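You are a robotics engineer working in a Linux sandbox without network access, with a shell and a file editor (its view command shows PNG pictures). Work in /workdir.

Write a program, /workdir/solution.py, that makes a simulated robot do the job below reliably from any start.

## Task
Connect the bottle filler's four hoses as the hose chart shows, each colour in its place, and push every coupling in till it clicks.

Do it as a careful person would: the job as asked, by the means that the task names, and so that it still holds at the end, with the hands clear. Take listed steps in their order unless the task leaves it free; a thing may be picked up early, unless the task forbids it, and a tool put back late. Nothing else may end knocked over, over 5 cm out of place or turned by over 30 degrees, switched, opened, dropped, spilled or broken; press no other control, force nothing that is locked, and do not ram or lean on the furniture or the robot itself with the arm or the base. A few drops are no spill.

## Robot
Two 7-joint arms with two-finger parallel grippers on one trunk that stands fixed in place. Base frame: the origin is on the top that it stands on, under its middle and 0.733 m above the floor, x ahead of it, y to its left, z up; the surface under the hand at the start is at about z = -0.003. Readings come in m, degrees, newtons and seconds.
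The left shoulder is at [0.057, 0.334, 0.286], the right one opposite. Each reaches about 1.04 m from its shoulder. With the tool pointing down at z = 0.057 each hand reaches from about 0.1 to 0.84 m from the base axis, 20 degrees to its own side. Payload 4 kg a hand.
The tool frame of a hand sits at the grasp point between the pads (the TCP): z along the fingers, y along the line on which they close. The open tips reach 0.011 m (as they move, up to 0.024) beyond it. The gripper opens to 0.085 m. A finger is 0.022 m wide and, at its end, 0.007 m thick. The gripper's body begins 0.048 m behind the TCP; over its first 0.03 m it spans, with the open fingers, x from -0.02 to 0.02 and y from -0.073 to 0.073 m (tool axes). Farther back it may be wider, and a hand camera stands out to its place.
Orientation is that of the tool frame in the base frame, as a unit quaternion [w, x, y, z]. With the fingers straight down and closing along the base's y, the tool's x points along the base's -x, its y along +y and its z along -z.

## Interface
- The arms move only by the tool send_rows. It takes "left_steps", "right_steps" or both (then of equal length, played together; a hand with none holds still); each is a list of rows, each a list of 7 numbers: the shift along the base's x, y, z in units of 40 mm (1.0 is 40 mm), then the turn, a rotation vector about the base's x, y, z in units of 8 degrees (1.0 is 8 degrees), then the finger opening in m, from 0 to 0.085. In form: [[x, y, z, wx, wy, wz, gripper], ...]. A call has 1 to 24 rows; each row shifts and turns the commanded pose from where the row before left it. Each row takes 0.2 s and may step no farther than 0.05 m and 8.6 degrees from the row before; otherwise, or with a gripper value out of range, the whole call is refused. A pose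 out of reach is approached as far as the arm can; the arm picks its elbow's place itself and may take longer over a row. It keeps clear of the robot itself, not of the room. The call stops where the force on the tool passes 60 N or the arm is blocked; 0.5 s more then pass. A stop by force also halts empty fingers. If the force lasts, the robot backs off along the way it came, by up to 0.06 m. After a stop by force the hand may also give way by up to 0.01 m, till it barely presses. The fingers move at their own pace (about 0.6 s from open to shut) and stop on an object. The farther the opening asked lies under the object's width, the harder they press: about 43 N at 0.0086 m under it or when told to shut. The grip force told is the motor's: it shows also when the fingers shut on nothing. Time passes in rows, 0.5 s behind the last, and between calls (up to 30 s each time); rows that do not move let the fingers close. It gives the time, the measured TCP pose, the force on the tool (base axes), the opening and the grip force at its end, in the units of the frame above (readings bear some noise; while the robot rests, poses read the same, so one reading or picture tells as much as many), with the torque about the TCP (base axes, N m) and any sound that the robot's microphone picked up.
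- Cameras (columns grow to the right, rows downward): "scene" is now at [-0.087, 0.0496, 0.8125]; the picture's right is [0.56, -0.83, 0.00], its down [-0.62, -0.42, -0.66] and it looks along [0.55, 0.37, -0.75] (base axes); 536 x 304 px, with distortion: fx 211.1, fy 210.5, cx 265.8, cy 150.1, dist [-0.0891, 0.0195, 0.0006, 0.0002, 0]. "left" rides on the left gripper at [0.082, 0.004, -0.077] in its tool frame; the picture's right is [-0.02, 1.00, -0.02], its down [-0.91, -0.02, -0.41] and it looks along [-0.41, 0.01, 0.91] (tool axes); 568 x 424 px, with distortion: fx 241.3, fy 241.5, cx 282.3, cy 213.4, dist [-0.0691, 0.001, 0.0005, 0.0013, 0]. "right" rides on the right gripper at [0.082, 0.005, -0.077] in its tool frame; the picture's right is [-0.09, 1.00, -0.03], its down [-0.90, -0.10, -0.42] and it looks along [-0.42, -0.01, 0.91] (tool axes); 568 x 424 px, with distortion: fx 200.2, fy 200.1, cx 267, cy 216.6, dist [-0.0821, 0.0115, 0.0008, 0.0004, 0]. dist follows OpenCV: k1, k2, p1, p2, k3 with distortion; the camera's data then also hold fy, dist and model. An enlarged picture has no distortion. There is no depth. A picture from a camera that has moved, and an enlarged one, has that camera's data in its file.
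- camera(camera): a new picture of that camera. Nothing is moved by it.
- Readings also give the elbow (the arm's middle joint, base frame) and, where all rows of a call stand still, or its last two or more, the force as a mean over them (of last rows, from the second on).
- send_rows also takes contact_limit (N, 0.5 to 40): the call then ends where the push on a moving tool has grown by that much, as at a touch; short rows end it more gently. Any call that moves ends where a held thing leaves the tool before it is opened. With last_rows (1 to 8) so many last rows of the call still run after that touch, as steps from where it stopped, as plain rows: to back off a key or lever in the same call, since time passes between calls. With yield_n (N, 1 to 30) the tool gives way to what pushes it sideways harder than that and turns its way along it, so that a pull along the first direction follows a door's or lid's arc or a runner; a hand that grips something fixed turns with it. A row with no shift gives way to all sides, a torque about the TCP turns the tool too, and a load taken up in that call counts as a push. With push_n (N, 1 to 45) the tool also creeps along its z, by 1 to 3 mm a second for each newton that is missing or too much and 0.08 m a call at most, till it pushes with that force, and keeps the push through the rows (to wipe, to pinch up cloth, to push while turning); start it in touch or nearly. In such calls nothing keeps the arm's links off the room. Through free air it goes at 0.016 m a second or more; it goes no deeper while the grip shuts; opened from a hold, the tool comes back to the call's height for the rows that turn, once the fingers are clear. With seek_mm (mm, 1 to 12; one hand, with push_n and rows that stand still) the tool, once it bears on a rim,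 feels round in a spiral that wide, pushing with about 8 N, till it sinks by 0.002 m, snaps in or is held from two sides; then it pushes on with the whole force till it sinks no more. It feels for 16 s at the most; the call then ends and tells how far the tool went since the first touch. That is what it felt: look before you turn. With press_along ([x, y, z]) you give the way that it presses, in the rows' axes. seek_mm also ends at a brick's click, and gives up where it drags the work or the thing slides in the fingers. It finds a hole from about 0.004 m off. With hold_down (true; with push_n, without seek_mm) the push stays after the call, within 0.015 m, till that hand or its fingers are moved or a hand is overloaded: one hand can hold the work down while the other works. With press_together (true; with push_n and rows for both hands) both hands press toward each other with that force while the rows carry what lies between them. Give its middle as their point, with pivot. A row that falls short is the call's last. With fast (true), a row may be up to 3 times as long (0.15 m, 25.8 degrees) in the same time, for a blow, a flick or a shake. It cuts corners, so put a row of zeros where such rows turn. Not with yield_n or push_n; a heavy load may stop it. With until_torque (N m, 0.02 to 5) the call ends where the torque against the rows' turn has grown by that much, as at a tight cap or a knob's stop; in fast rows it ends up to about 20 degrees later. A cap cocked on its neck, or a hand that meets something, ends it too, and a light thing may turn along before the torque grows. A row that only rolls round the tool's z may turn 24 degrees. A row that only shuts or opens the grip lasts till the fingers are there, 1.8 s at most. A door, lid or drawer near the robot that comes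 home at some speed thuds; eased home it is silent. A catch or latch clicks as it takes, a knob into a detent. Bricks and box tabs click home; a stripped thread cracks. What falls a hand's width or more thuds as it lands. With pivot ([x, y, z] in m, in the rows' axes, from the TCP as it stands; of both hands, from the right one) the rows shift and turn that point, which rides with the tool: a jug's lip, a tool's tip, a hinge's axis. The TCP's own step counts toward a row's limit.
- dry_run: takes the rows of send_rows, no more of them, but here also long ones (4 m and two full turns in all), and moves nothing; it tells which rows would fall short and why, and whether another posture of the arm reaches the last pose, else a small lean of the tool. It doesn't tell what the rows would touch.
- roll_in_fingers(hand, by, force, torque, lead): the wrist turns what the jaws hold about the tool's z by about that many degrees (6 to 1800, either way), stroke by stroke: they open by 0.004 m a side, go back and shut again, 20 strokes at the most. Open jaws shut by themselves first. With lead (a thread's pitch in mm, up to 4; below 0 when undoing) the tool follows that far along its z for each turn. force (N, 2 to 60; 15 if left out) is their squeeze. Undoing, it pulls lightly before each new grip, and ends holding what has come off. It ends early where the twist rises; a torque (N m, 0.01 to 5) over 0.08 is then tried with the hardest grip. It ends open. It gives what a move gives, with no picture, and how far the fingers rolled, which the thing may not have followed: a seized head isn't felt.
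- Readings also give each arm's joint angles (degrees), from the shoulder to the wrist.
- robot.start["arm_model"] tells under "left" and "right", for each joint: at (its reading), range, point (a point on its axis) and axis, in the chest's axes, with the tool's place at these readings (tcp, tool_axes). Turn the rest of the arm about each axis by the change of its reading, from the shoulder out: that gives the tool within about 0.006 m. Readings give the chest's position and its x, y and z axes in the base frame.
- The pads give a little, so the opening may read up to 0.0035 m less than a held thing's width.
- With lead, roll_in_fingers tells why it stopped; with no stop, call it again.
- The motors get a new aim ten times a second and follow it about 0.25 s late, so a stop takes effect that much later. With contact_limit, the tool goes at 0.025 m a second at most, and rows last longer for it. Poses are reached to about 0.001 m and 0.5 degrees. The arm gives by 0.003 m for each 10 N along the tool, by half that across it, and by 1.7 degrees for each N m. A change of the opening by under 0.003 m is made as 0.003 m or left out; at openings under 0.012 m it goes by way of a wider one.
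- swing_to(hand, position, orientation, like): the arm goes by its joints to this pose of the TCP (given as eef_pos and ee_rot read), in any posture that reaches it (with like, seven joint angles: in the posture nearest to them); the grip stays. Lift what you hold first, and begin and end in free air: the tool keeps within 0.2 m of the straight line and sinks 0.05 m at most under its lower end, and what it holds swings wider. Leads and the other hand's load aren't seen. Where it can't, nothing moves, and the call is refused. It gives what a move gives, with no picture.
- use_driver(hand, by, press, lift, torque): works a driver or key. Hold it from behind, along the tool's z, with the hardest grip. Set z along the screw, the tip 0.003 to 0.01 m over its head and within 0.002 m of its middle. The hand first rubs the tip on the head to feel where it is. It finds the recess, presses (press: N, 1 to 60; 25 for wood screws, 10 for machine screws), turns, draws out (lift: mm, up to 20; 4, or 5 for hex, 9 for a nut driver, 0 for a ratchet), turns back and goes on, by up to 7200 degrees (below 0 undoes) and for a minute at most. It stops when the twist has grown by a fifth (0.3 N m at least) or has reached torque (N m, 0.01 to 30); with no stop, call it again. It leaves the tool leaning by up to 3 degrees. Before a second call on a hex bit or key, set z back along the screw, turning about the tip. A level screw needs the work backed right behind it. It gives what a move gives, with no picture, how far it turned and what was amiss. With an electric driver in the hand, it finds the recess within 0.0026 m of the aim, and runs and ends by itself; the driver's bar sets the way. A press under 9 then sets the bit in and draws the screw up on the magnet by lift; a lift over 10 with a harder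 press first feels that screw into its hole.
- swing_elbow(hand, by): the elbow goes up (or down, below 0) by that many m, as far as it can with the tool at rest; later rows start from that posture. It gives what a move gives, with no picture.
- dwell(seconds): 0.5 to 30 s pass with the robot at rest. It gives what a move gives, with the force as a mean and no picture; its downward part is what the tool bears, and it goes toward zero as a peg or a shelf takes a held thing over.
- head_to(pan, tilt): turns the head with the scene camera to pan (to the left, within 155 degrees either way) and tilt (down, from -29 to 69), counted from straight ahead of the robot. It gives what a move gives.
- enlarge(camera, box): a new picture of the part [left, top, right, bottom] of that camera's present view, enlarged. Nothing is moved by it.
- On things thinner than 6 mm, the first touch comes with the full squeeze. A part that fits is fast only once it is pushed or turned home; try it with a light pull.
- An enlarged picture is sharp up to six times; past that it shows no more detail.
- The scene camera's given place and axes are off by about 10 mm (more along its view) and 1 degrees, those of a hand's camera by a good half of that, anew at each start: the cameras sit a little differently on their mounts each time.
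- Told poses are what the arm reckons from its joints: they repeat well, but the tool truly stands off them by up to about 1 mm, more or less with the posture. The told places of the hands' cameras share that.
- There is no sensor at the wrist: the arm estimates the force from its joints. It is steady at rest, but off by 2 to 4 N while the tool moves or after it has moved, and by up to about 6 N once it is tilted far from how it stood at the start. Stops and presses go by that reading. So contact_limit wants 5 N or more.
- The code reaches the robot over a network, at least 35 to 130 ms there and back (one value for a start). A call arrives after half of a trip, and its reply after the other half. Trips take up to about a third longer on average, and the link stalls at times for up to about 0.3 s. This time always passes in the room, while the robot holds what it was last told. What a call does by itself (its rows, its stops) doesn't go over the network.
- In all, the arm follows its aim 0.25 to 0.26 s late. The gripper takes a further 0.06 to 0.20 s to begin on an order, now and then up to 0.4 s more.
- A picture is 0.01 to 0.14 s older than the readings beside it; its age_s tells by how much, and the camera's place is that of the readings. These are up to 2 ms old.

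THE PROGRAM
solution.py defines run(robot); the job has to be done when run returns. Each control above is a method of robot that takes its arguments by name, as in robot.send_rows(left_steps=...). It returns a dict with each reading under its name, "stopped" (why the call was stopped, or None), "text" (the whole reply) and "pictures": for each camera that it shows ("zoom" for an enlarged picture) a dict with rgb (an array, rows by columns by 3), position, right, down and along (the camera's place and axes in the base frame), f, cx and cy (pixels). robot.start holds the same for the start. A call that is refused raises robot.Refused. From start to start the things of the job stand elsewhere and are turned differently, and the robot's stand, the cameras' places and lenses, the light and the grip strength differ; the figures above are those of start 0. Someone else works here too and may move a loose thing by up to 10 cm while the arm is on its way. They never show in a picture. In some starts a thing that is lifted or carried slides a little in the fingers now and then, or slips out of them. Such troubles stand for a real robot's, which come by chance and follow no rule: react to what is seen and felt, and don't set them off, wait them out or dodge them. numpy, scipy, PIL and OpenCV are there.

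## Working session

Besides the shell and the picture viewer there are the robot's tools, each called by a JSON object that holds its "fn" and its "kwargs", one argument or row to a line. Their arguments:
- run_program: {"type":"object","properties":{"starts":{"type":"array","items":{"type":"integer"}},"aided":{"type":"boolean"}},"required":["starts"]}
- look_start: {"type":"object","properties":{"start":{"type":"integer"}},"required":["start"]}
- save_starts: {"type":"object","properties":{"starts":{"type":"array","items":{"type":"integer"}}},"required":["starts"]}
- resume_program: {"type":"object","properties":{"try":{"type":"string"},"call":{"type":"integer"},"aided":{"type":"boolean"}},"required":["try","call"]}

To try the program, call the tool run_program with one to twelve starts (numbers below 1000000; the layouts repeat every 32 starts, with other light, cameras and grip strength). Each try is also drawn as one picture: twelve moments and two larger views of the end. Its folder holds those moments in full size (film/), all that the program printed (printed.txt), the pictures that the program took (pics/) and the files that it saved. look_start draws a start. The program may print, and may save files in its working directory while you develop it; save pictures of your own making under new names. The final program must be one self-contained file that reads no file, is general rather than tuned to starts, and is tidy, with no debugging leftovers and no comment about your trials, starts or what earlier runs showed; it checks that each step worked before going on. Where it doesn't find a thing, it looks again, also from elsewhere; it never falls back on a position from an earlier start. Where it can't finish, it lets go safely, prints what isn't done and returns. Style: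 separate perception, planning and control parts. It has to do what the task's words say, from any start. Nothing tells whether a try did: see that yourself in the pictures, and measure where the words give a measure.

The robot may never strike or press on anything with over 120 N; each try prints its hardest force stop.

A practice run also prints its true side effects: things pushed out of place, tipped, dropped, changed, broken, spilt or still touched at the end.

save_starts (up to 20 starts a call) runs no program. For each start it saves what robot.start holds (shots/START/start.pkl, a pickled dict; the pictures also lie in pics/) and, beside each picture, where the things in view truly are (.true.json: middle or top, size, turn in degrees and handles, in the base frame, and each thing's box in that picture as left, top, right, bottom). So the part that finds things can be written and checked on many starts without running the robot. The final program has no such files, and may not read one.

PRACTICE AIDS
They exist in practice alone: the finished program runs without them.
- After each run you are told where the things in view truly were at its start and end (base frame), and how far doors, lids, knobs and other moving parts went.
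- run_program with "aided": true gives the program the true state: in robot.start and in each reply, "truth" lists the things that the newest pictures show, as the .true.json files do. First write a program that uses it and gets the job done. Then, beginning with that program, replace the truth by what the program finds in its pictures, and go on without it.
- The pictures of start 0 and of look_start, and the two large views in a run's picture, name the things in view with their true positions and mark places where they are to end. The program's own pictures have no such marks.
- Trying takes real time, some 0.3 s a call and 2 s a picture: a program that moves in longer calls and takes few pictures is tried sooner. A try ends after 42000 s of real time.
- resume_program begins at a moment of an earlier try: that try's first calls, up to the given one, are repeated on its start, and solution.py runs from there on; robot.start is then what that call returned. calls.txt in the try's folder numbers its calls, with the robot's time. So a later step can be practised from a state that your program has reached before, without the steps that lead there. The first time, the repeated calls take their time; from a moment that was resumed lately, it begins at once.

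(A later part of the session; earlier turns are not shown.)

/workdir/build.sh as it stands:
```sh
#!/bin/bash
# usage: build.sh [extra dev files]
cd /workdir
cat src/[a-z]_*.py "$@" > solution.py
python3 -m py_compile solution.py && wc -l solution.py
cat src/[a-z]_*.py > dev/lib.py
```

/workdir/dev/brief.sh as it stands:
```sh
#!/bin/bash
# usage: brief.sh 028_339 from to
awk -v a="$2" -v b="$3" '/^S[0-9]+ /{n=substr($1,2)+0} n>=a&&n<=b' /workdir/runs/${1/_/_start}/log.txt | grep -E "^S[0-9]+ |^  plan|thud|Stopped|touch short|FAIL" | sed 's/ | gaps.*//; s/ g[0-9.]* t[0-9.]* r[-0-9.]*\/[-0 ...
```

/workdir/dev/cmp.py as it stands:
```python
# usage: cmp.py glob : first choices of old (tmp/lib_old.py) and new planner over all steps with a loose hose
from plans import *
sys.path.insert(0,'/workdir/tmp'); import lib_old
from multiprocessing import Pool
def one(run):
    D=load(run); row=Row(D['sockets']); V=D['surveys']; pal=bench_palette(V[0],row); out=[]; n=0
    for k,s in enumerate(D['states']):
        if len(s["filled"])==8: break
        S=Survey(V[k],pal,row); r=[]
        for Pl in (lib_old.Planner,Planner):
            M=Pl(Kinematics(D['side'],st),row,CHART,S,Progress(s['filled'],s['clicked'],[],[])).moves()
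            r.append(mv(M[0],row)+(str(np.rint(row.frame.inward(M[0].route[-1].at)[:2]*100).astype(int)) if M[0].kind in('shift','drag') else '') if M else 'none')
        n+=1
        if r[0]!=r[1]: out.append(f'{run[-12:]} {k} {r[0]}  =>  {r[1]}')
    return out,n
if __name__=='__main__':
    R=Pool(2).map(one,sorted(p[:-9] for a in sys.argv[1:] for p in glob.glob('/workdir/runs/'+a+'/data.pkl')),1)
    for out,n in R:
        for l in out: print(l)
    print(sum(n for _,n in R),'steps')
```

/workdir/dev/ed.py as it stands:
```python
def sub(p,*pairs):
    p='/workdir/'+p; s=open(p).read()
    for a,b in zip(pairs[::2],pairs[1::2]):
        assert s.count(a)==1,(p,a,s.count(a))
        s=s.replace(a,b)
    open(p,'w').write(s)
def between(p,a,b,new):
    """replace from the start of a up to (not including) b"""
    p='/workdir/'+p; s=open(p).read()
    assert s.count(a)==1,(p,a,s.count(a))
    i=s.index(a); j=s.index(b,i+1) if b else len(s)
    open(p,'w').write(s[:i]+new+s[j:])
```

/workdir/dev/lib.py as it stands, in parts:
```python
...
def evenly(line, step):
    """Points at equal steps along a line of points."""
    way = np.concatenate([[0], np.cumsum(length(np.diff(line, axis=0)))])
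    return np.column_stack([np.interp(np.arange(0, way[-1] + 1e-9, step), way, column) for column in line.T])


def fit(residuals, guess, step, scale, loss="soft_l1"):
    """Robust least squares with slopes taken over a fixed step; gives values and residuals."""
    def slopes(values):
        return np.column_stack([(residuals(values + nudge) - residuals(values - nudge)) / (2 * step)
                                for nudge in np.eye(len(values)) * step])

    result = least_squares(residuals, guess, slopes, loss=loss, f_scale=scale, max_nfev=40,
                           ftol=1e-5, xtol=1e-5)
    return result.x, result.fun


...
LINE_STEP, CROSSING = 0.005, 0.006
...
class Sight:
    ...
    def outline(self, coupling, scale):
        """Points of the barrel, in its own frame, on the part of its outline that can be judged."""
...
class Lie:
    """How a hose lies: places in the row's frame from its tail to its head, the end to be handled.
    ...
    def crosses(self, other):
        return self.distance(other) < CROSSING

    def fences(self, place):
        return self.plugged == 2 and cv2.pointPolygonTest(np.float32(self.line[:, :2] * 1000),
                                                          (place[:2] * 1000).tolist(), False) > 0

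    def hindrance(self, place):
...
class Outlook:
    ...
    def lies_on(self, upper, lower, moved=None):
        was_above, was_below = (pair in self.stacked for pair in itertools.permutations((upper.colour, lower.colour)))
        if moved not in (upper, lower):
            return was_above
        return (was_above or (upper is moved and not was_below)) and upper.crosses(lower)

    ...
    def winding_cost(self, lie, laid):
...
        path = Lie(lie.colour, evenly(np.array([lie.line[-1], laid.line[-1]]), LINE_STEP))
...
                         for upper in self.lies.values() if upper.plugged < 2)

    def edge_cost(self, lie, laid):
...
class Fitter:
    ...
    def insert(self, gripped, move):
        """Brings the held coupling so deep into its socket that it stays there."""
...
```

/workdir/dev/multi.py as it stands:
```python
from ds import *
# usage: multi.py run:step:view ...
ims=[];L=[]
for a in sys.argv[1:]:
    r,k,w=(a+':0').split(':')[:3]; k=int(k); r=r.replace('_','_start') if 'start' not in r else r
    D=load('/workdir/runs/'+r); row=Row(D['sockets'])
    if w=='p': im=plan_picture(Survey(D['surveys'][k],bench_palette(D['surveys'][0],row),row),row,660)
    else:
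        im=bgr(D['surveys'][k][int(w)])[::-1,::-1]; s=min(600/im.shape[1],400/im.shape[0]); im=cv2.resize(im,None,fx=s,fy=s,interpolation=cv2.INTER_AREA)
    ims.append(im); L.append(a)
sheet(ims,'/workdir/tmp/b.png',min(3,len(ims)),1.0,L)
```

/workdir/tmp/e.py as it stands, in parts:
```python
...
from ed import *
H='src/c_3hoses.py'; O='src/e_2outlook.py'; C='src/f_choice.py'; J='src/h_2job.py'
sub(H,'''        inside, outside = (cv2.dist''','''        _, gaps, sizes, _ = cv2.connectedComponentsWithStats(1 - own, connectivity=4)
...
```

{"fn": "run_program", "kwargs": {
  "starts": [434,466,371,403,328,329,330,331,332,333,334,335],
  "aided": false
}}

```text
start 434: the program ran to its end; ended at 881 s after 619 calls; force stops 0; side effects: none; picture: runs/029_start434/film.png
truly, at the start (base frame, m): red hose middle [0.382, -0.208, -0.002]; red hose coupling middle [0.216, -0.267, 0.0], turned 103.0 degrees; red hose coupling middle [0.554, -0.158, 0.0], turned -53.0 degrees; blue hose middle [0.482, -0.182, -0.003]; blue hose coupling middle [0.31, -0.13, 0.0], turned -108.0 degrees; blue hose coupling middle [0.652, -0.242, 0.0], turned 64.0 degrees; yellow hose middle [0.477, -0.069, -0.003]; yellow hose coupling middle [0.297, -0.071, 0.0], turned 82.0 degrees; yellow hose coupling middle [0.649, -0.029, 0.0], turned -65.0 degrees; green hose middle [0.556, -0.064, -0.001]; green hose coupling middle [0.383, -0.015, -0.001], turned -111.0 degrees; green hose coupling middle [0.733, -0.082, -0.001], turned 87.0 degrees; hose chart middle [0.551, 0.288, 0.246], turned 0.0 degrees
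truly, at the end (base frame, m): red hose middle [0.34, -0.072, 0.034]; red hose coupling middle [0.281, 0.026, 0.044], turned -3.0 degrees; red hose coupling middle [0.386, 0.022, 0.044], turned -5.0 degrees; blue hose middle [0.478, -0.08, 0.043]; blue hose coupling middle [0.446, 0.019, 0.045], turned 177.0 degrees; blue hose coupling middle [0.524, 0.015, 0.043], turned 177.0 degrees; yellow hose middle [0.678, -0.075, 0.036]; yellow hose coupling middle [0.576, 0.013, 0.044], turned -179.0 degrees; yellow hose coupling middle [0.781, 0.004, 0.044], turned 178.0 degrees; green hose middle [0.673, -0.088, 0.033]; green hose coupling middle [0.628, 0.011, 0.044], turned -3.0 degrees; green hose coupling middle [0.711, 0.007, 0.044], turned 180.0 degrees; hose chart middle [0.551, 0.288, 0.246], turned 0.0 degrees

start 466: the program ran to its end; ended at 1326 s after 836 calls; force stops 0; side effects: none; picture: runs/029_start466/film.png
truly, at the start (base frame, m): red hose middle [0.382, -0.208, -0.002]; red hose coupling middle [0.216, -0.267, 0.0], turned 103.0 degrees; red hose coupling middle [0.554, -0.158, 0.0], turned -53.0 degrees; blue hose middle [0.482, -0.182, -0.003]; blue hose coupling middle [0.31, -0.13, 0.0], turned -108.0 degrees; blue hose coupling middle [0.652, -0.242, 0.0], turned 64.0 degrees; yellow hose middle [0.477, -0.069, -0.003]; yellow hose coupling middle [0.297, -0.071, 0.0], turned 82.0 degrees; yellow hose coupling middle [0.649, -0.029, 0.0], turned -65.0 degrees; green hose middle [0.556, -0.064, -0.001]; green hose coupling middle [0.383, -0.015, -0.001], turned -111.0 degrees; green hose coupling middle [0.733, -0.082, -0.001], turned 87.0 degrees; hose chart middle [0.551, 0.288, 0.246], turned 0.0 degrees
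truly, at the end (base frame, m): red hose middle [0.318, -0.069, 0.042]; red hose coupling middle [0.281, 0.027, 0.044], turned -180.0 degrees; red hose coupling middle [0.386, 0.022, 0.044], turned 180.0 degrees; blue hose middle [0.475, -0.08, 0.044]; blue hose coupling middle [0.446, 0.019, 0.044], turned 177.0 degrees; blue hose coupling middle [0.524, 0.015, 0.045], turned -177.0 degrees; yellow hose middle [0.678, -0.075, 0.034]; yellow hose coupling middle [0.576, 0.013, 0.044], turned 178.0 degrees; yellow hose coupling middle [0.781, 0.004, 0.044], turned 177.0 degrees; green hose middle [0.675, -0.087, 0.031]; green hose coupling middle [0.628, 0.011, 0.043], turned 1.0 degrees; green hose coupling middle [0.711, 0.007, 0.044], turned -179.0 degrees; hose chart middle [0.551, 0.288, 0.246], turned 0.0 degrees

start 371: the program ran to its end; ended at 862 s after 608 calls; force stops 0; side effects: none; picture: runs/029_start371/film.png
truly, at the start (base frame, m): red hose middle [0.542, -0.113, -0.003]; red hose coupling middle [0.362, -0.113, 0.0], turned 87.0 degrees; red hose coupling middle [0.722, -0.095, 0.0], turned -79.0 degrees; blue hose middle [0.477, -0.074, -0.003]; blue hose coupling middle [0.298, -0.065, 0.0], turned 94.0 degrees; blue hose coupling middle [0.657, -0.091, 0.0], turned -93.0 degrees; yellow hose middle [0.438, -0.011, 0.009]; yellow hose coupling middle [0.259, -0.03, 0.0], turned -83.0 degrees; yellow hose coupling middle [0.614, 0.013, 0.001], turned 100.0 degrees; green hose middle [0.515, 0.077, 0.06]; green hose coupling middle [0.533, 0.235, 0.066], turned -33.0 degrees; green hose coupling middle [0.565, -0.067, 0.001], turned -134.0 degrees; hose chart middle [0.523, 0.389, 0.242], turned 1.0 degrees
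truly, at the end (base frame, m): red hose middle [0.342, 0.003, 0.037]; red hose coupling middle [0.282, 0.099, 0.045], turned 2.0 degrees; red hose coupling middle [0.386, 0.1, 0.046], turned 5.0 degrees; blue hose middle [0.491, 0.005, 0.035]; blue hose coupling middle [0.448, 0.102, 0.045], turned 2.0 degrees; blue hose coupling middle [0.524, 0.104, 0.046], turned 3.0 degrees; yellow hose middle [0.68, 0.022, 0.036]; yellow hose coupling middle [0.577, 0.104, 0.045], turned -178.0 degrees; yellow hose coupling middle [0.783, 0.107, 0.045], turned 180.0 degrees; green hose middle [0.675, 0.007, 0.045]; green hose coupling middle [0.631, 0.105, 0.045], turned 3.0 degrees; green hose coupling middle [0.711, 0.106, 0.046], turned 2.0 degrees; hose chart middle [0.523, 0.389, 0.242], turned 1.0 degrees

start 403: the program ran to its end; ended at 837 s after 565 calls; force stops 0; side effects: none; picture: runs/029_start403/film.png
truly, at the start (base frame, m): red hose middle [0.542, -0.113, -0.003]; red hose coupling middle [0.362, -0.113, 0.0], turned 87.0 degrees; red hose coupling middle [0.722, -0.095, 0.0], turned -79.0 degrees; blue hose middle [0.477, -0.074, -0.003]; blue hose coupling middle [0.298, -0.065, 0.0], turned 94.0 degrees; blue hose coupling middle [0.657, -0.091, 0.0], turned -93.0 degrees; yellow hose middle [0.438, -0.011, 0.009]; yellow hose coupling middle [0.259, -0.03, 0.0], turned -83.0 degrees; yellow hose coupling middle [0.614, 0.013, 0.001], turned 100.0 degrees; green hose middle [0.515, 0.077, 0.06]; green hose coupling middle [0.533, 0.235, 0.066], turned -33.0 degrees; green hose coupling middle [0.565, -0.067, 0.001], turned -134.0 degrees; hose chart middle [0.523, 0.389, 0.242], turned 1.0 degrees
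truly, at the end (base frame, m): red hose middle [0.349, 0.004, 0.038]; red hose coupling middle [0.283, 0.098, 0.046], turned -1.0 degrees; red hose coupling middle [0.386, 0.101, 0.045], turned 1.0 degrees; blue hose middle [0.485, 0.004, 0.04]; blue hose coupling middle [0.448, 0.102, 0.045], turned -1.0 degrees; blue hose coupling middle [0.524, 0.104, 0.045], turned 3.0 degrees; yellow hose middle [0.679, 0.021, 0.045]; yellow hose coupling middle [0.577, 0.104, 0.046], turned -179.0 degrees; yellow hose coupling middle [0.783, 0.107, 0.045], turned -180.0 degrees; green hose middle [0.673, 0.007, 0.035]; green hose coupling middle [0.63, 0.105, 0.045], turned 0.0 degrees; green hose coupling middle [0.711, 0.105, 0.045], turned 2.0 degrees; hose chart middle [0.523, 0.389, 0.242], turned 1.0 degrees

start 328: the program ran to its end; ended at 758 s after 523 calls; force stops 0; side effects: none; picture: runs/029_start328/film.png
truly, at the start (base frame, m): red hose middle [0.395, -0.06, 0.001]; red hose coupling middle [0.239, -0.001, 0.0], turned -74.0 degrees; red hose coupling middle [0.534, -0.173, 0.0], turned 45.0 degrees; blue hose middle [0.642, -0.082, 0.0]; blue hose coupling middle [0.465, -0.059, 0.0], turned 78.0 degrees; blue hose coupling middle [0.818, -0.101, 0.0], turned -88.0 degrees; yellow hose middle [0.515, -0.057, -0.003]; yellow hose coupling middle [0.337, -0.026, 0.001], turned 84.0 degrees; yellow hose coupling middle [0.694, -0.069, 0.0], turned -89.0 degrees; green hose middle [0.558, -0.003, -0.003]; green hose coupling middle [0.386, 0.029, 0.0], turned 57.0 degrees; green hose coupling middle [0.737, 0.008, 0.0], turned -81.0 degrees; hose chart middle [0.544, 0.379, 0.243], turned 0.0 degrees
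truly, at the end (base frame, m): red hose middle [0.353, -0.003, 0.037]; red hose coupling middle [0.3, 0.094, 0.044], turned 176.0 degrees; red hose coupling middle [0.405, 0.093, 0.044], turned -175.0 degrees; blue hose middle [0.509, -0.002, 0.038]; blue hose coupling middle [0.465, 0.094, 0.045], turned 1.0 degrees; blue hose coupling middle [0.543, 0.094, 0.045], turned 4.0 degrees; yellow hose middle [0.701, 0.011, 0.034]; yellow hose coupling middle [0.595, 0.095, 0.045], turned 1.0 degrees; yellow hose coupling middle [0.8, 0.095, 0.045], turned -4.0 degrees; green hose middle [0.698, -0.001, 0.037]; green hose coupling middle [0.647, 0.095, 0.045], turned -1.0 degrees; green hose coupling middle [0.73, 0.095, 0.045], turned -168.0 degrees; hose chart middle [0.544, 0.379, 0.243], turned 0.0 degrees

start 329: the program ran to its end; ended at 795 s after 583 calls; force stops 0; side effects: none; picture: runs/029_start329/film.png
truly, at the start (base frame, m): red hose middle [0.383, -0.122, 0.001]; red hose coupling middle [0.213, -0.158, 0.001], turned 87.0 degrees; red hose coupling middle [0.557, -0.091, 0.002], turned -62.0 degrees; blue hose middle [0.479, -0.119, -0.001]; blue hose coupling middle [0.301, -0.111, 0.001], turned -93.0 degrees; blue hose coupling middle [0.657, -0.127, 0.001], turned 89.0 degrees; yellow hose middle [0.593, -0.028, -0.001]; yellow hose coupling middle [0.417, -0.018, 0.001], turned -86.0 degrees; yellow hose coupling middle [0.753, -0.092, 0.001], turned 46.0 degrees; green hose middle [0.464, 0.028, -0.001]; green hose coupling middle [0.286, 0.01, 0.001], turned -85.0 degrees; green hose coupling middle [0.642, 0.037, 0.001], turned 93.0 degrees; hose chart middle [0.524, 0.355, 0.249], turned -7.0 degrees
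truly, at the end (base frame, m): red hose middle [0.325, 0.012, 0.033]; red hose coupling middle [0.269, 0.108, 0.042], turned 1.0 degrees; red hose coupling middle [0.376, 0.102, 0.042], turned -5.0 degrees; blue hose middle [0.473, 0.001, 0.033]; blue hose coupling middle [0.432, 0.099, 0.043], turned 28.0 degrees; blue hose coupling middle [0.516, 0.093, 0.043], turned -3.0 degrees; yellow hose middle [0.658, 0.001, 0.035]; yellow hose coupling middle [0.564, 0.09, 0.042], turned 174.0 degrees; yellow hose coupling middle [0.766, 0.08, 0.042], turned 177.0 degrees; green hose middle [0.636, 0.002, 0.032]; green hose coupling middle [0.612, 0.088, 0.043], turned -5.0 degrees; green hose coupling middle [0.701, 0.084, 0.043], turned -170.0 degrees; hose chart middle [0.524, 0.355, 0.249], turned -7.0 degrees

start 330: the program ran to its end; ended at 1056 s after 693 calls; force stops 0; side effects: none; picture: runs/029_start330/film.png
truly, at the start (base frame, m): red hose middle [0.451, -0.128, -0.004]; red hose coupling middle [0.275, -0.099, -0.001], turned -111.0 degrees; red hose coupling middle [0.628, -0.156, -0.001], turned 93.0 degrees; blue hose middle [0.538, -0.009, -0.002]; blue hose coupling middle [0.382, -0.011, 0.0], turned -50.0 degrees; blue hose coupling middle [0.685, -0.075, -0.001], turned 34.0 degrees; yellow hose middle [0.55, -0.155, -0.002]; yellow hose coupling middle [0.387, -0.083, -0.002], turned 62.0 degrees; yellow hose coupling middle [0.717, -0.217, -0.002], turned -105.0 degrees; green hose middle [0.639, -0.006, -0.003]; green hose coupling middle [0.461, 0.002, -0.001], turned -79.0 degrees; green hose coupling middle [0.816, -0.032, -0.001], turned 80.0 degrees; hose chart middle [0.645, 0.371, 0.243], turned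 -6.0 degrees
truly, at the end (base frame, m): red hose middle [0.424, 0.016, 0.032]; red hose coupling middle [0.374, 0.116, 0.041], turned -7.0 degrees; red hose coupling middle [0.48, 0.105, 0.041], turned -4.0 degrees; blue hose middle [0.589, 0.008, 0.027]; blue hose coupling middle [0.536, 0.1, 0.04], turned 172.0 degrees; blue hose coupling middle [0.619, 0.09, 0.041], turned 175.0 degrees; yellow hose middle [0.766, -0.006, 0.033]; yellow hose coupling middle [0.668, 0.086, 0.04], turned -3.0 degrees; yellow hose coupling middle [0.869, 0.067, 0.04], turned -176.0 degrees; green hose middle [0.759, -0.017, 0.029]; green hose coupling middle [0.716, 0.081, 0.041], turned 174.0 degrees; green hose coupling middle [0.804, 0.073, 0.04], turned 177.0 degrees

start 331: the program ran to its end; ended at 777 s after 525 calls; force stops 0; side effects: none; picture: runs/029_start331/film.png
truly, at the start (base frame, m): red hose middle [0.548, -0.08, 0.0]; red hose coupling middle [0.376, -0.127, 0.003], turned -77.0 degrees; red hose coupling middle [0.727, -0.059, 0.003], turned 94.0 degrees; blue hose middle [0.429, 0.031, 0.0]; blue hose coupling middle [0.263, -0.038, 0.002], turned -67.0 degrees; blue hose coupling middle [0.593, 0.105, 0.002], turned 114.0 degrees; yellow hose middle [0.653, 0.016, -0.001]; yellow hose coupling middle [0.473, -0.002, 0.003], turned -95.0 degrees; yellow hose coupling middle [0.829, 0.051, 0.003], turned 149.0 degrees; green hose middle [0.507, -0.032, 0.0]; green hose coupling middle [0.344, -0.096, 0.003], turned -56.0 degrees; green hose coupling middle [0.684, -0.018, 0.003], turned 82.0 degrees; hose chart middle [0.517, 0.377, 0.25], turned 4.0 degrees
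truly, at the end (base frame, m): red hose middle [0.355, 0.0, 0.038]; red hose coupling middle [0.286, 0.09, 0.047], turned 22.0 degrees; red hose coupling middle [0.391, 0.101, 0.048], turned 12.0 degrees; blue hose middle [0.505, 0.018, 0.037]; blue hose coupling middle [0.45, 0.109, 0.047], turned 6.0 degrees; blue hose coupling middle [0.528, 0.117, 0.047], turned 6.0 degrees; yellow hose middle [0.695, 0.052, 0.037]; yellow hose coupling middle [0.58, 0.123, 0.047], turned -175.0 degrees; yellow hose coupling middle [0.783, 0.146, 0.047], turned -173.0 degrees; green hose middle [0.69, 0.039, 0.04]; green hose coupling middle [0.631, 0.129, 0.047], turned -174.0 degrees; green hose coupling middle [0.714, 0.138, 0.047], turned -170.0 degrees; hose chart middle [0.517, 0.377, 0.25], turned 4.0 degrees

start 332: the program ran to its end; ended at 868 s after 592 calls; force stops 0; side effects: none; picture: runs/029_start332/film.png
truly, at the start (base frame, m): red hose middle [0.404, -0.144, -0.005]; red hose coupling middle [0.225, -0.163, -0.001], turned 99.0 degrees; red hose coupling middle [0.584, -0.134, -0.001], turned -88.0 degrees; blue hose middle [0.597, -0.108, -0.005]; blue hose coupling middle [0.427, -0.046, -0.001], turned -112.0 degrees; blue hose coupling middle [0.771, -0.151, -0.001], turned 79.0 degrees; yellow hose middle [0.692, -0.003, -0.005]; yellow hose coupling middle [0.519, 0.044, -0.001], turned -108.0 degrees; yellow hose coupling middle [0.866, -0.037, -0.001], turned 73.0 degrees; green hose middle [0.521, 0.003, -0.005]; green hose coupling middle [0.344, 0.036, -0.001], turned -101.0 degrees; green hose coupling middle [0.698, -0.037, -0.001], turned 78.0 degrees; hose chart middle [0.542, 0.364, 0.239], turned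 -2.0 degrees
truly, at the end (base frame, m): red hose middle [0.347, -0.012, 0.036]; red hose coupling middle [0.293, 0.088, 0.044], turned -3.0 degrees; red hose coupling middle [0.398, 0.083, 0.044], turned 0.0 degrees; blue hose middle [0.498, -0.018, 0.032]; blue hose coupling middle [0.459, 0.08, 0.044], turned 172.0 degrees; blue hose coupling middle [0.535, 0.077, 0.044], turned -130.0 degrees; yellow hose middle [0.693, -0.015, 0.038]; yellow hose coupling middle [0.588, 0.074, 0.044], turned -2.0 degrees; yellow hose coupling middle [0.794, 0.064, 0.044], turned -3.0 degrees; green hose middle [0.683, -0.028, 0.031]; green hose coupling middle [0.642, 0.072, 0.044], turned -4.0 degrees; green hose coupling middle [0.722, 0.067, 0.044], turned -3.0 degrees; hose chart middle [0.542, 0.364, 0.239], turned -2.0 degrees

start 333: the program ran to its end; ended at 785 s after 536 calls; force stops 0; side effects: none; picture: runs/029_start333/film.png
truly, at the start (base frame, m): red hose middle [0.533, -0.146, 0.001]; red hose coupling middle [0.355, -0.122, 0.004], turned 80.0 degrees; red hose coupling middle [0.711, -0.146, 0.004], turned -78.0 degrees; blue hose middle [0.389, -0.028, 0.001]; blue hose coupling middle [0.209, -0.024, 0.004], turned 82.0 degrees; blue hose coupling middle [0.568, -0.029, 0.004], turned -91.0 degrees; yellow hose middle [0.641, 0.025, 0.001]; yellow hose coupling middle [0.47, 0.08, 0.004], turned -108.0 degrees; yellow hose coupling middle [0.812, -0.03, 0.004], turned 73.0 degrees; green hose middle [0.428, 0.049, 0.001]; green hose coupling middle [0.255, 0.085, 0.004], turned 93.0 degrees; green hose coupling middle [0.596, -0.014, 0.004], turned 67.0 degrees; hose chart middle [0.524, 0.398, 0.259], turned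 -1.0 degrees; small empty bottle middle [0.702, 0.269, 0.052], turned -145.0 degrees
truly, at the end (base frame, m): red hose middle [0.331, 0.023, 0.04]; red hose coupling middle [0.272, 0.121, 0.048], turned 1.0 degrees; red hose coupling middle [0.378, 0.117, 0.048], turned 2.0 degrees; blue hose middle [0.482, 0.019, 0.039]; blue hose coupling middle [0.437, 0.117, 0.048], turned 3.0 degrees; blue hose coupling middle [0.516, 0.115, 0.048], turned 1.0 degrees; yellow hose middle [0.671, 0.027, 0.043]; yellow hose coupling middle [0.568, 0.114, 0.048], turned 179.0 degrees; yellow hose coupling middle [0.772, 0.109, 0.048], turned 179.0 degrees; green hose middle [0.659, 0.016, 0.037]; green hose coupling middle [0.619, 0.113, 0.048], turned -1.0 degrees; green hose coupling middle [0.703, 0.111, 0.048], turned -180.0 degrees; hose chart middle [0.524, 0.398, 0.259], turned -1.0 degrees

start 334: the program ran to its end; ended at 902 s after 567 calls; force stops 0; side effects: none; picture: runs/029_start334/film.png
truly, at the start (base frame, m): red hose middle [0.411, -0.042, 0.001]; red hose coupling middle [0.234, -0.056, 0.004], turned 123.0 degrees; red hose coupling middle [0.589, -0.029, 0.004], turned -120.0 degrees; blue hose middle [0.502, -0.087, 0.001]; blue hose coupling middle [0.323, -0.087, 0.004], turned 98.0 degrees; blue hose coupling middle [0.68, -0.091, 0.004], turned 111.0 degrees; yellow hose middle [0.603, 0.071, 0.001]; yellow hose coupling middle [0.44, 0.008, 0.004], turned -48.0 degrees; yellow hose coupling middle [0.776, 0.112, 0.004], turned 102.0 degrees; green hose middle [0.455, 0.045, 0.004]; green hose coupling middle [0.277, 0.051, 0.003], turned -87.0 degrees; green hose coupling middle [0.631, 0.016, 0.004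], turned 71.0 degrees; hose chart middle [0.521, 0.424, 0.241], turned 3.0 degrees; small empty bottle middle [0.717, 0.246, 0.053], turned -177.0 degrees
truly, at the end (base frame, m): red hose middle [0.353, 0.043, 0.033]; red hose coupling middle [0.289, 0.134, 0.045], turned 168.0 degrees; red hose coupling middle [0.396, 0.139, 0.045], turned 3.0 degrees; blue hose middle [0.502, 0.048, 0.036]; blue hose coupling middle [0.452, 0.141, 0.045], turned 2.0 degrees; blue hose coupling middle [0.536, 0.143, 0.045], turned 5.0 degrees; yellow hose middle [0.691, 0.069, 0.036]; yellow hose coupling middle [0.584, 0.146, 0.045], turned -178.0 degrees; yellow hose coupling middle [0.786, 0.156, 0.044], turned -177.0 degrees; green hose middle [0.679, 0.055, 0.041]; green hose coupling middle [0.632, 0.148, 0.045], turned -178.0 degrees; green hose coupling middle [0.722, 0.153, 0.045], turned -177.0 degrees; hose chart middle [0.521, 0.424, 0.241], turned 3.0 degrees

start 335: the program ran to its end; ended at 801 s after 524 calls; force stops 0; side effects: none; picture: runs/029_start335/film.png
truly, at the start (base frame, m): red hose middle [0.424, -0.153, 0.005]; red hose coupling middle [0.245, -0.142, 0.008], turned 89.0 degrees; red hose coupling middle [0.6, -0.191, 0.008], turned -112.0 degrees; blue hose middle [0.518, -0.096, 0.005]; blue hose coupling middle [0.342, -0.075, 0.008], turned 81.0 degrees; blue hose coupling middle [0.691, -0.137, 0.008], turned -102.0 degrees; yellow hose middle [0.49, 0.04, 0.006]; yellow hose coupling middle [0.319, 0.095, 0.008], turned -105.0 degrees; yellow hose coupling middle [0.664, -0.008, 0.01], turned 58.0 degrees; green hose middle [0.504, -0.01, 0.006]; green hose coupling middle [0.326, -0.023, 0.008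], turned -99.0 degrees; green hose coupling middle [0.677, 0.037, 0.009], turned 56.0 degrees; hose chart middle [0.528, 0.357, 0.254], turned -4.0 degrees
truly, at the end (base frame, m): red hose middle [0.329, 0.003, 0.042]; red hose coupling middle [0.273, 0.101, 0.053], turned 2.0 degrees; red hose coupling middle [0.377, 0.098, 0.053], turned -3.0 degrees; blue hose middle [0.48, -0.002, 0.045]; blue hose coupling middle [0.438, 0.097, 0.053], turned 1.0 degrees; blue hose coupling middle [0.515, 0.095, 0.053], turned 0.0 degrees; yellow hose middle [0.665, 0.007, 0.047]; yellow hose coupling middle [0.568, 0.094, 0.053], turned 179.0 degrees; yellow hose coupling middle [0.773, 0.088, 0.053], turned 175.0 degrees; green hose middle [0.662, -0.008, 0.054]; green hose coupling middle [0.621, 0.092, 0.053], turned -1.0 degrees; green hose coupling middle [0.702, 0.09, 0.053], turned -1.0 degrees; hose chart middle [0.528, 0.357, 0.254], turned -4.0 degrees
```

```bash
cd /workdir && rm -rf old/src_029; cp -r src old/src_029; for f in runs/029_*/log.txt; do echo -n "${f:14:3} clicks=$(grep -c 'heard.*\(snap\|click\)' $f) pops=$(grep -c 'heard.*pop' $f) $(grep -c 'All four' $f) "; grep HIST $f; done; ./build.sh
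```

```text
328 clicks=8 pops=0 1 HIST shy plr0 plg6 plr1 ply7 plg5 dry drb plb2 plb3 ply4
329 clicks=8 pops=0 1 HIST shg plg6 drg plg5 ply7 shr dry plr0 ply4 plb2 plb3 plr1
330 clicks=8 pops=0 1 HIST plg6 shy ply7 pry7 dry drg drg drg shy drr plb2 plr0 plr1 ply4 plg5 plb3
331 clicks=8 pops=0 1 HIST shb shy plr0 plr1 plg6 drg plg5 ply7 ply4 plb2 plb3
332 clicks=8 pops=0 1 HIST shy plr0 rag ply7 shg plr1 plg6 prg6 drg plg5 ply4 plb2 plb3
333 clicks=8 pops=0 1 HIST drg plg6 plg5 prg5 plr0 plr1 ply7 shy ply4 plb2 plb3
334 clicks=8 pops=0 1 HIST shy shg plg6 drg plg5 ply7 drr ply4 plr0 plb2 plb3 plr1
335 clicks=8 pops=0 1 HIST shg ply7 shb plg6 plg5 ply4 plb2 drb plb3 plr0 plr1
371 clicks=8 pops=0 1 HIST drg! shg shy ply7 ply4 plg6 plg5 plb2 drb plb3 plr0 plr1
403 clicks=8 pops=0 1 HIST drg shy plg6 drb shb ply7 plg5 plr0 plr1 ply4 plb2 plb3
434 clicks=8 pops=0 1 HIST plg6 ply7 shb shb shr drb plr0 drr plg5 plb3 ply4 plb2 plr1
466 clicks=8 pops=0 1 HIST plg6 ply7 shb shb shr drb drb shr drb drr shr drr plg5 ply4 plb2 plb3! drb plr0 plr1 plb3
1953 solution.py
```

```bash
cd /workdir && dev/brief.sh 029_466 1 5; cd dev; python multi.py 029_466:2:2 029_466:3:2 029_466:4:2
```

```text
S1 t154 r(-5,-31,1)h-165 r(28,-18,1)h16 b(4,-17,1)h165 b(38,-26,1)h-23 y(2,-11,1)h175 y(37,-5,1)h31 g(17,-8,1)h155
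  plan plug yellow(37,-5,1)>7 c6.2 | plug yellow(2,-11,1)>4 c9.0 | plug green(17,-9,1)>5 c9.1 T9.2 g/y r/b
S2 t220 r(28,-20,1)h10 r(-5,-31,1)h-162 b(4,-17,1)h166 b(38,-26,1)h-23 y(24,-20,1)h-165 g(21,-18,1)h176
  plan shift blue(38,-26,1) c9.2[28 -9] | drag yellow(24,-20,1) c10.6[ 42 -19] | plug green(21,-18,1)>5 c10.6 T10.1 g/y r/b y/g
   touch short 1.4
S3 t282 r(-5,-31,1)h-140 r(25,-15,1)h1 b(-3,-20,1)h-178 b(29,-8,1)h28 y(22,-14,1)h-179 g(19,-11,1)h159
  plan shift blue(-3,-20,1) c10.0[-5 -8] | drag blue(-3,-20,1) c11.3[-2 -8] | plug green(19,-11,1)>5 c14.3 T14.3 b/g b/r g/y r/b y/g
S4 t333 r(-10,-20,1)h-152 r(22,-16,1)h-30 b(-6,-8,1)h164 b(29,-12,1)h-5 y(22,-14,1)h176 g(19,-11,1)h156
  plan shift red(-10,-19,1) c12.1[ -5 -13] | plug red(-10,-19,1)>0 c14.6 | plug blue(-6,-8,1)>2 c16.9 T16.6 b/g b/r g/y r/b y/g
   touch short 1.1
S5 t381 r(-6,-13,1)h176 r(29,-17,1)h-19 b(29,-13,1)h-1 b(-6,-9,1)h163 y(24,-14,1)h10 g(19,-11,1)h156
  plan drag blue(29,-13,1) c11.8[ 26 -20] | drag blue(29,-13,1) c12.7[ 34 -21] | drag yellow(24,-14,1) c13.3[ 40 -18] T13.9 b/g b/r g/y r/b y/g
   touch short 1.0
```

View /workdir/tmp/b.png

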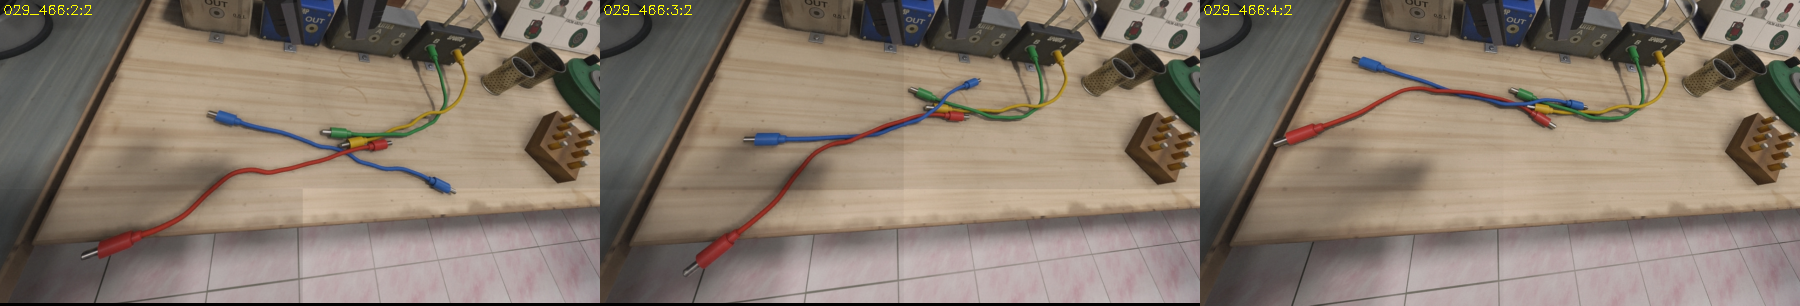

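```bash
cd /workdir && cp dev/lib.py tmp/lib_old.py && python - <<'E'
import sys; sys.path.insert(0,'dev')
from ed import sub, between
sub('src/a_geometry.py','def fit(residuals','''def encloses(outline, place, margin=0.0):
    """Whether, seen from above, a place lies within a closed line or less than a margin outside it."""
    return cv2.pointPolygonTest(np.float32(outline[:, :2] * 1000), (place[:2] * 1000).tolist(), True) > -1000 * margin


def fit(residuals''')
sub('src/e_2outlook.py','''        return self.plugged == 2 and cv2.pointPolygonTest(np.float32(self.line[:, :2] * 1000),
                                                          (place[:2] * 1000).tolist(), False) > 0
''','''        return self.plugged == 2 and encloses(self.line, place)
''','''        """Cost of carrying a head across a hose that only lies on its own, which twists the two together."""
        path = Lie(lie.colour, evenly(np.array([lie.line[-1], laid.line[-1]]), LINE_STEP))
        return 8.0 * sum(self.lies_on(upper, lie) and not self.lies_on(lie, upper) and upper.crosses(path)
                         for upper in self.lies.values() if upper.plugged < 2)
''','''        """Cost of drawing a hose across one that lies on it, or past its end, which twists the two together."""
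        path = Lie(lie.colour, evenly(np.array([lie.line[-1], laid.line[-1]]), LINE_STEP))
        swept = np.vstack([lie.line, laid.line[::-1]])
        return 8.0 * sum(upper.crosses(path) or any(encloses(swept, end, 0.01) for end in upper.line[[0, -1]])
                         for upper in self.lies.values()
                         if upper.plugged < 2 and self.lies_on(upper, lie) and not self.lies_on(lie, upper))
''')
E
./build.sh; awk 'length>120{print FNR": "length}' solution.py; cd dev; sed -i 's/        if len(s\["filled"\])==8: break/        if len(s["filled"])>=4 or k>6: break/' cmp.py; OMP_NUM_THREADS=1 timeout 575 python cmp.py 029_start466 029_start434 028_start370 028_start340 029_start330 028_start326 029_start371 028_start337
```

```text
1959 solution.py
028_start340 6 dr g(39,-21) c5.7 g0.8[25 -8]  =>  dr g(39,-21) c6.7 g0.8[ 16 -18]
028_start370 2 sh y(-2,-26) c5.5 g0.0[ -4 -12]  =>  pl y(29,-8)7 c6.1 g0.0
029_start330 5 dr g(30,-33) c8.6 g1.4[ 34 -16]  =>  sh y(31,-27) c9.3 g0.7[ 27 -22]
029_start330 6 dr g(30,-32) c8.3 g1.4[ 34 -16]  =>  dr y(31,-28) c10.0 g1.0[ 37 -16]
029_start371 0 sh g(28,-18) c3.7 g0.3[ 53 -25]  =>  dr g(25,12) c7.8 g1.0[ 15 -17]
029_start434 2 sh b(38,-26) c9.6 g0.0[29 -8]  =>  pl g(22,-18)5 c10.0 g3.9
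56 steps
```

```bash
cd /workdir && python - <<'E'
import sys; sys.path.insert(0,'dev')
from ed import sub, between
sub('src/e_2outlook.py','''        """Cost of drawing a hose across one that lies on it, or past its end, which twists the two together."""
''','''        """Cost of twisting a hose round one that lies on it, or of catching that one's coupling on the way."""
''','''        return 8.0 * sum(upper.crosses(path) or any(encloses(swept, end, 0.01) for end in upper.line[[0, -1]])
                         for upper in self.lies.values()
                         if upper.plugged < 2 and self.lies_on(upper, lie) and not self.lies_on(lie, upper))
''','''        return sum(8.0 * upper.crosses(path) + 3.0 * any(encloses(swept, end, 0.01) for end in upper.line[[0, -1]])
                   for upper in self.lies.values()
                   if upper.plugged < 2 and self.lies_on(upper, lie) and not self.lies_on(lie, upper))
''')
E
./build.sh; awk 'length>120{print FNR": "length}' solution.py; ./build.sh dev/hooks.py
```

```text
1959 solution.py
2064 solution.py
```

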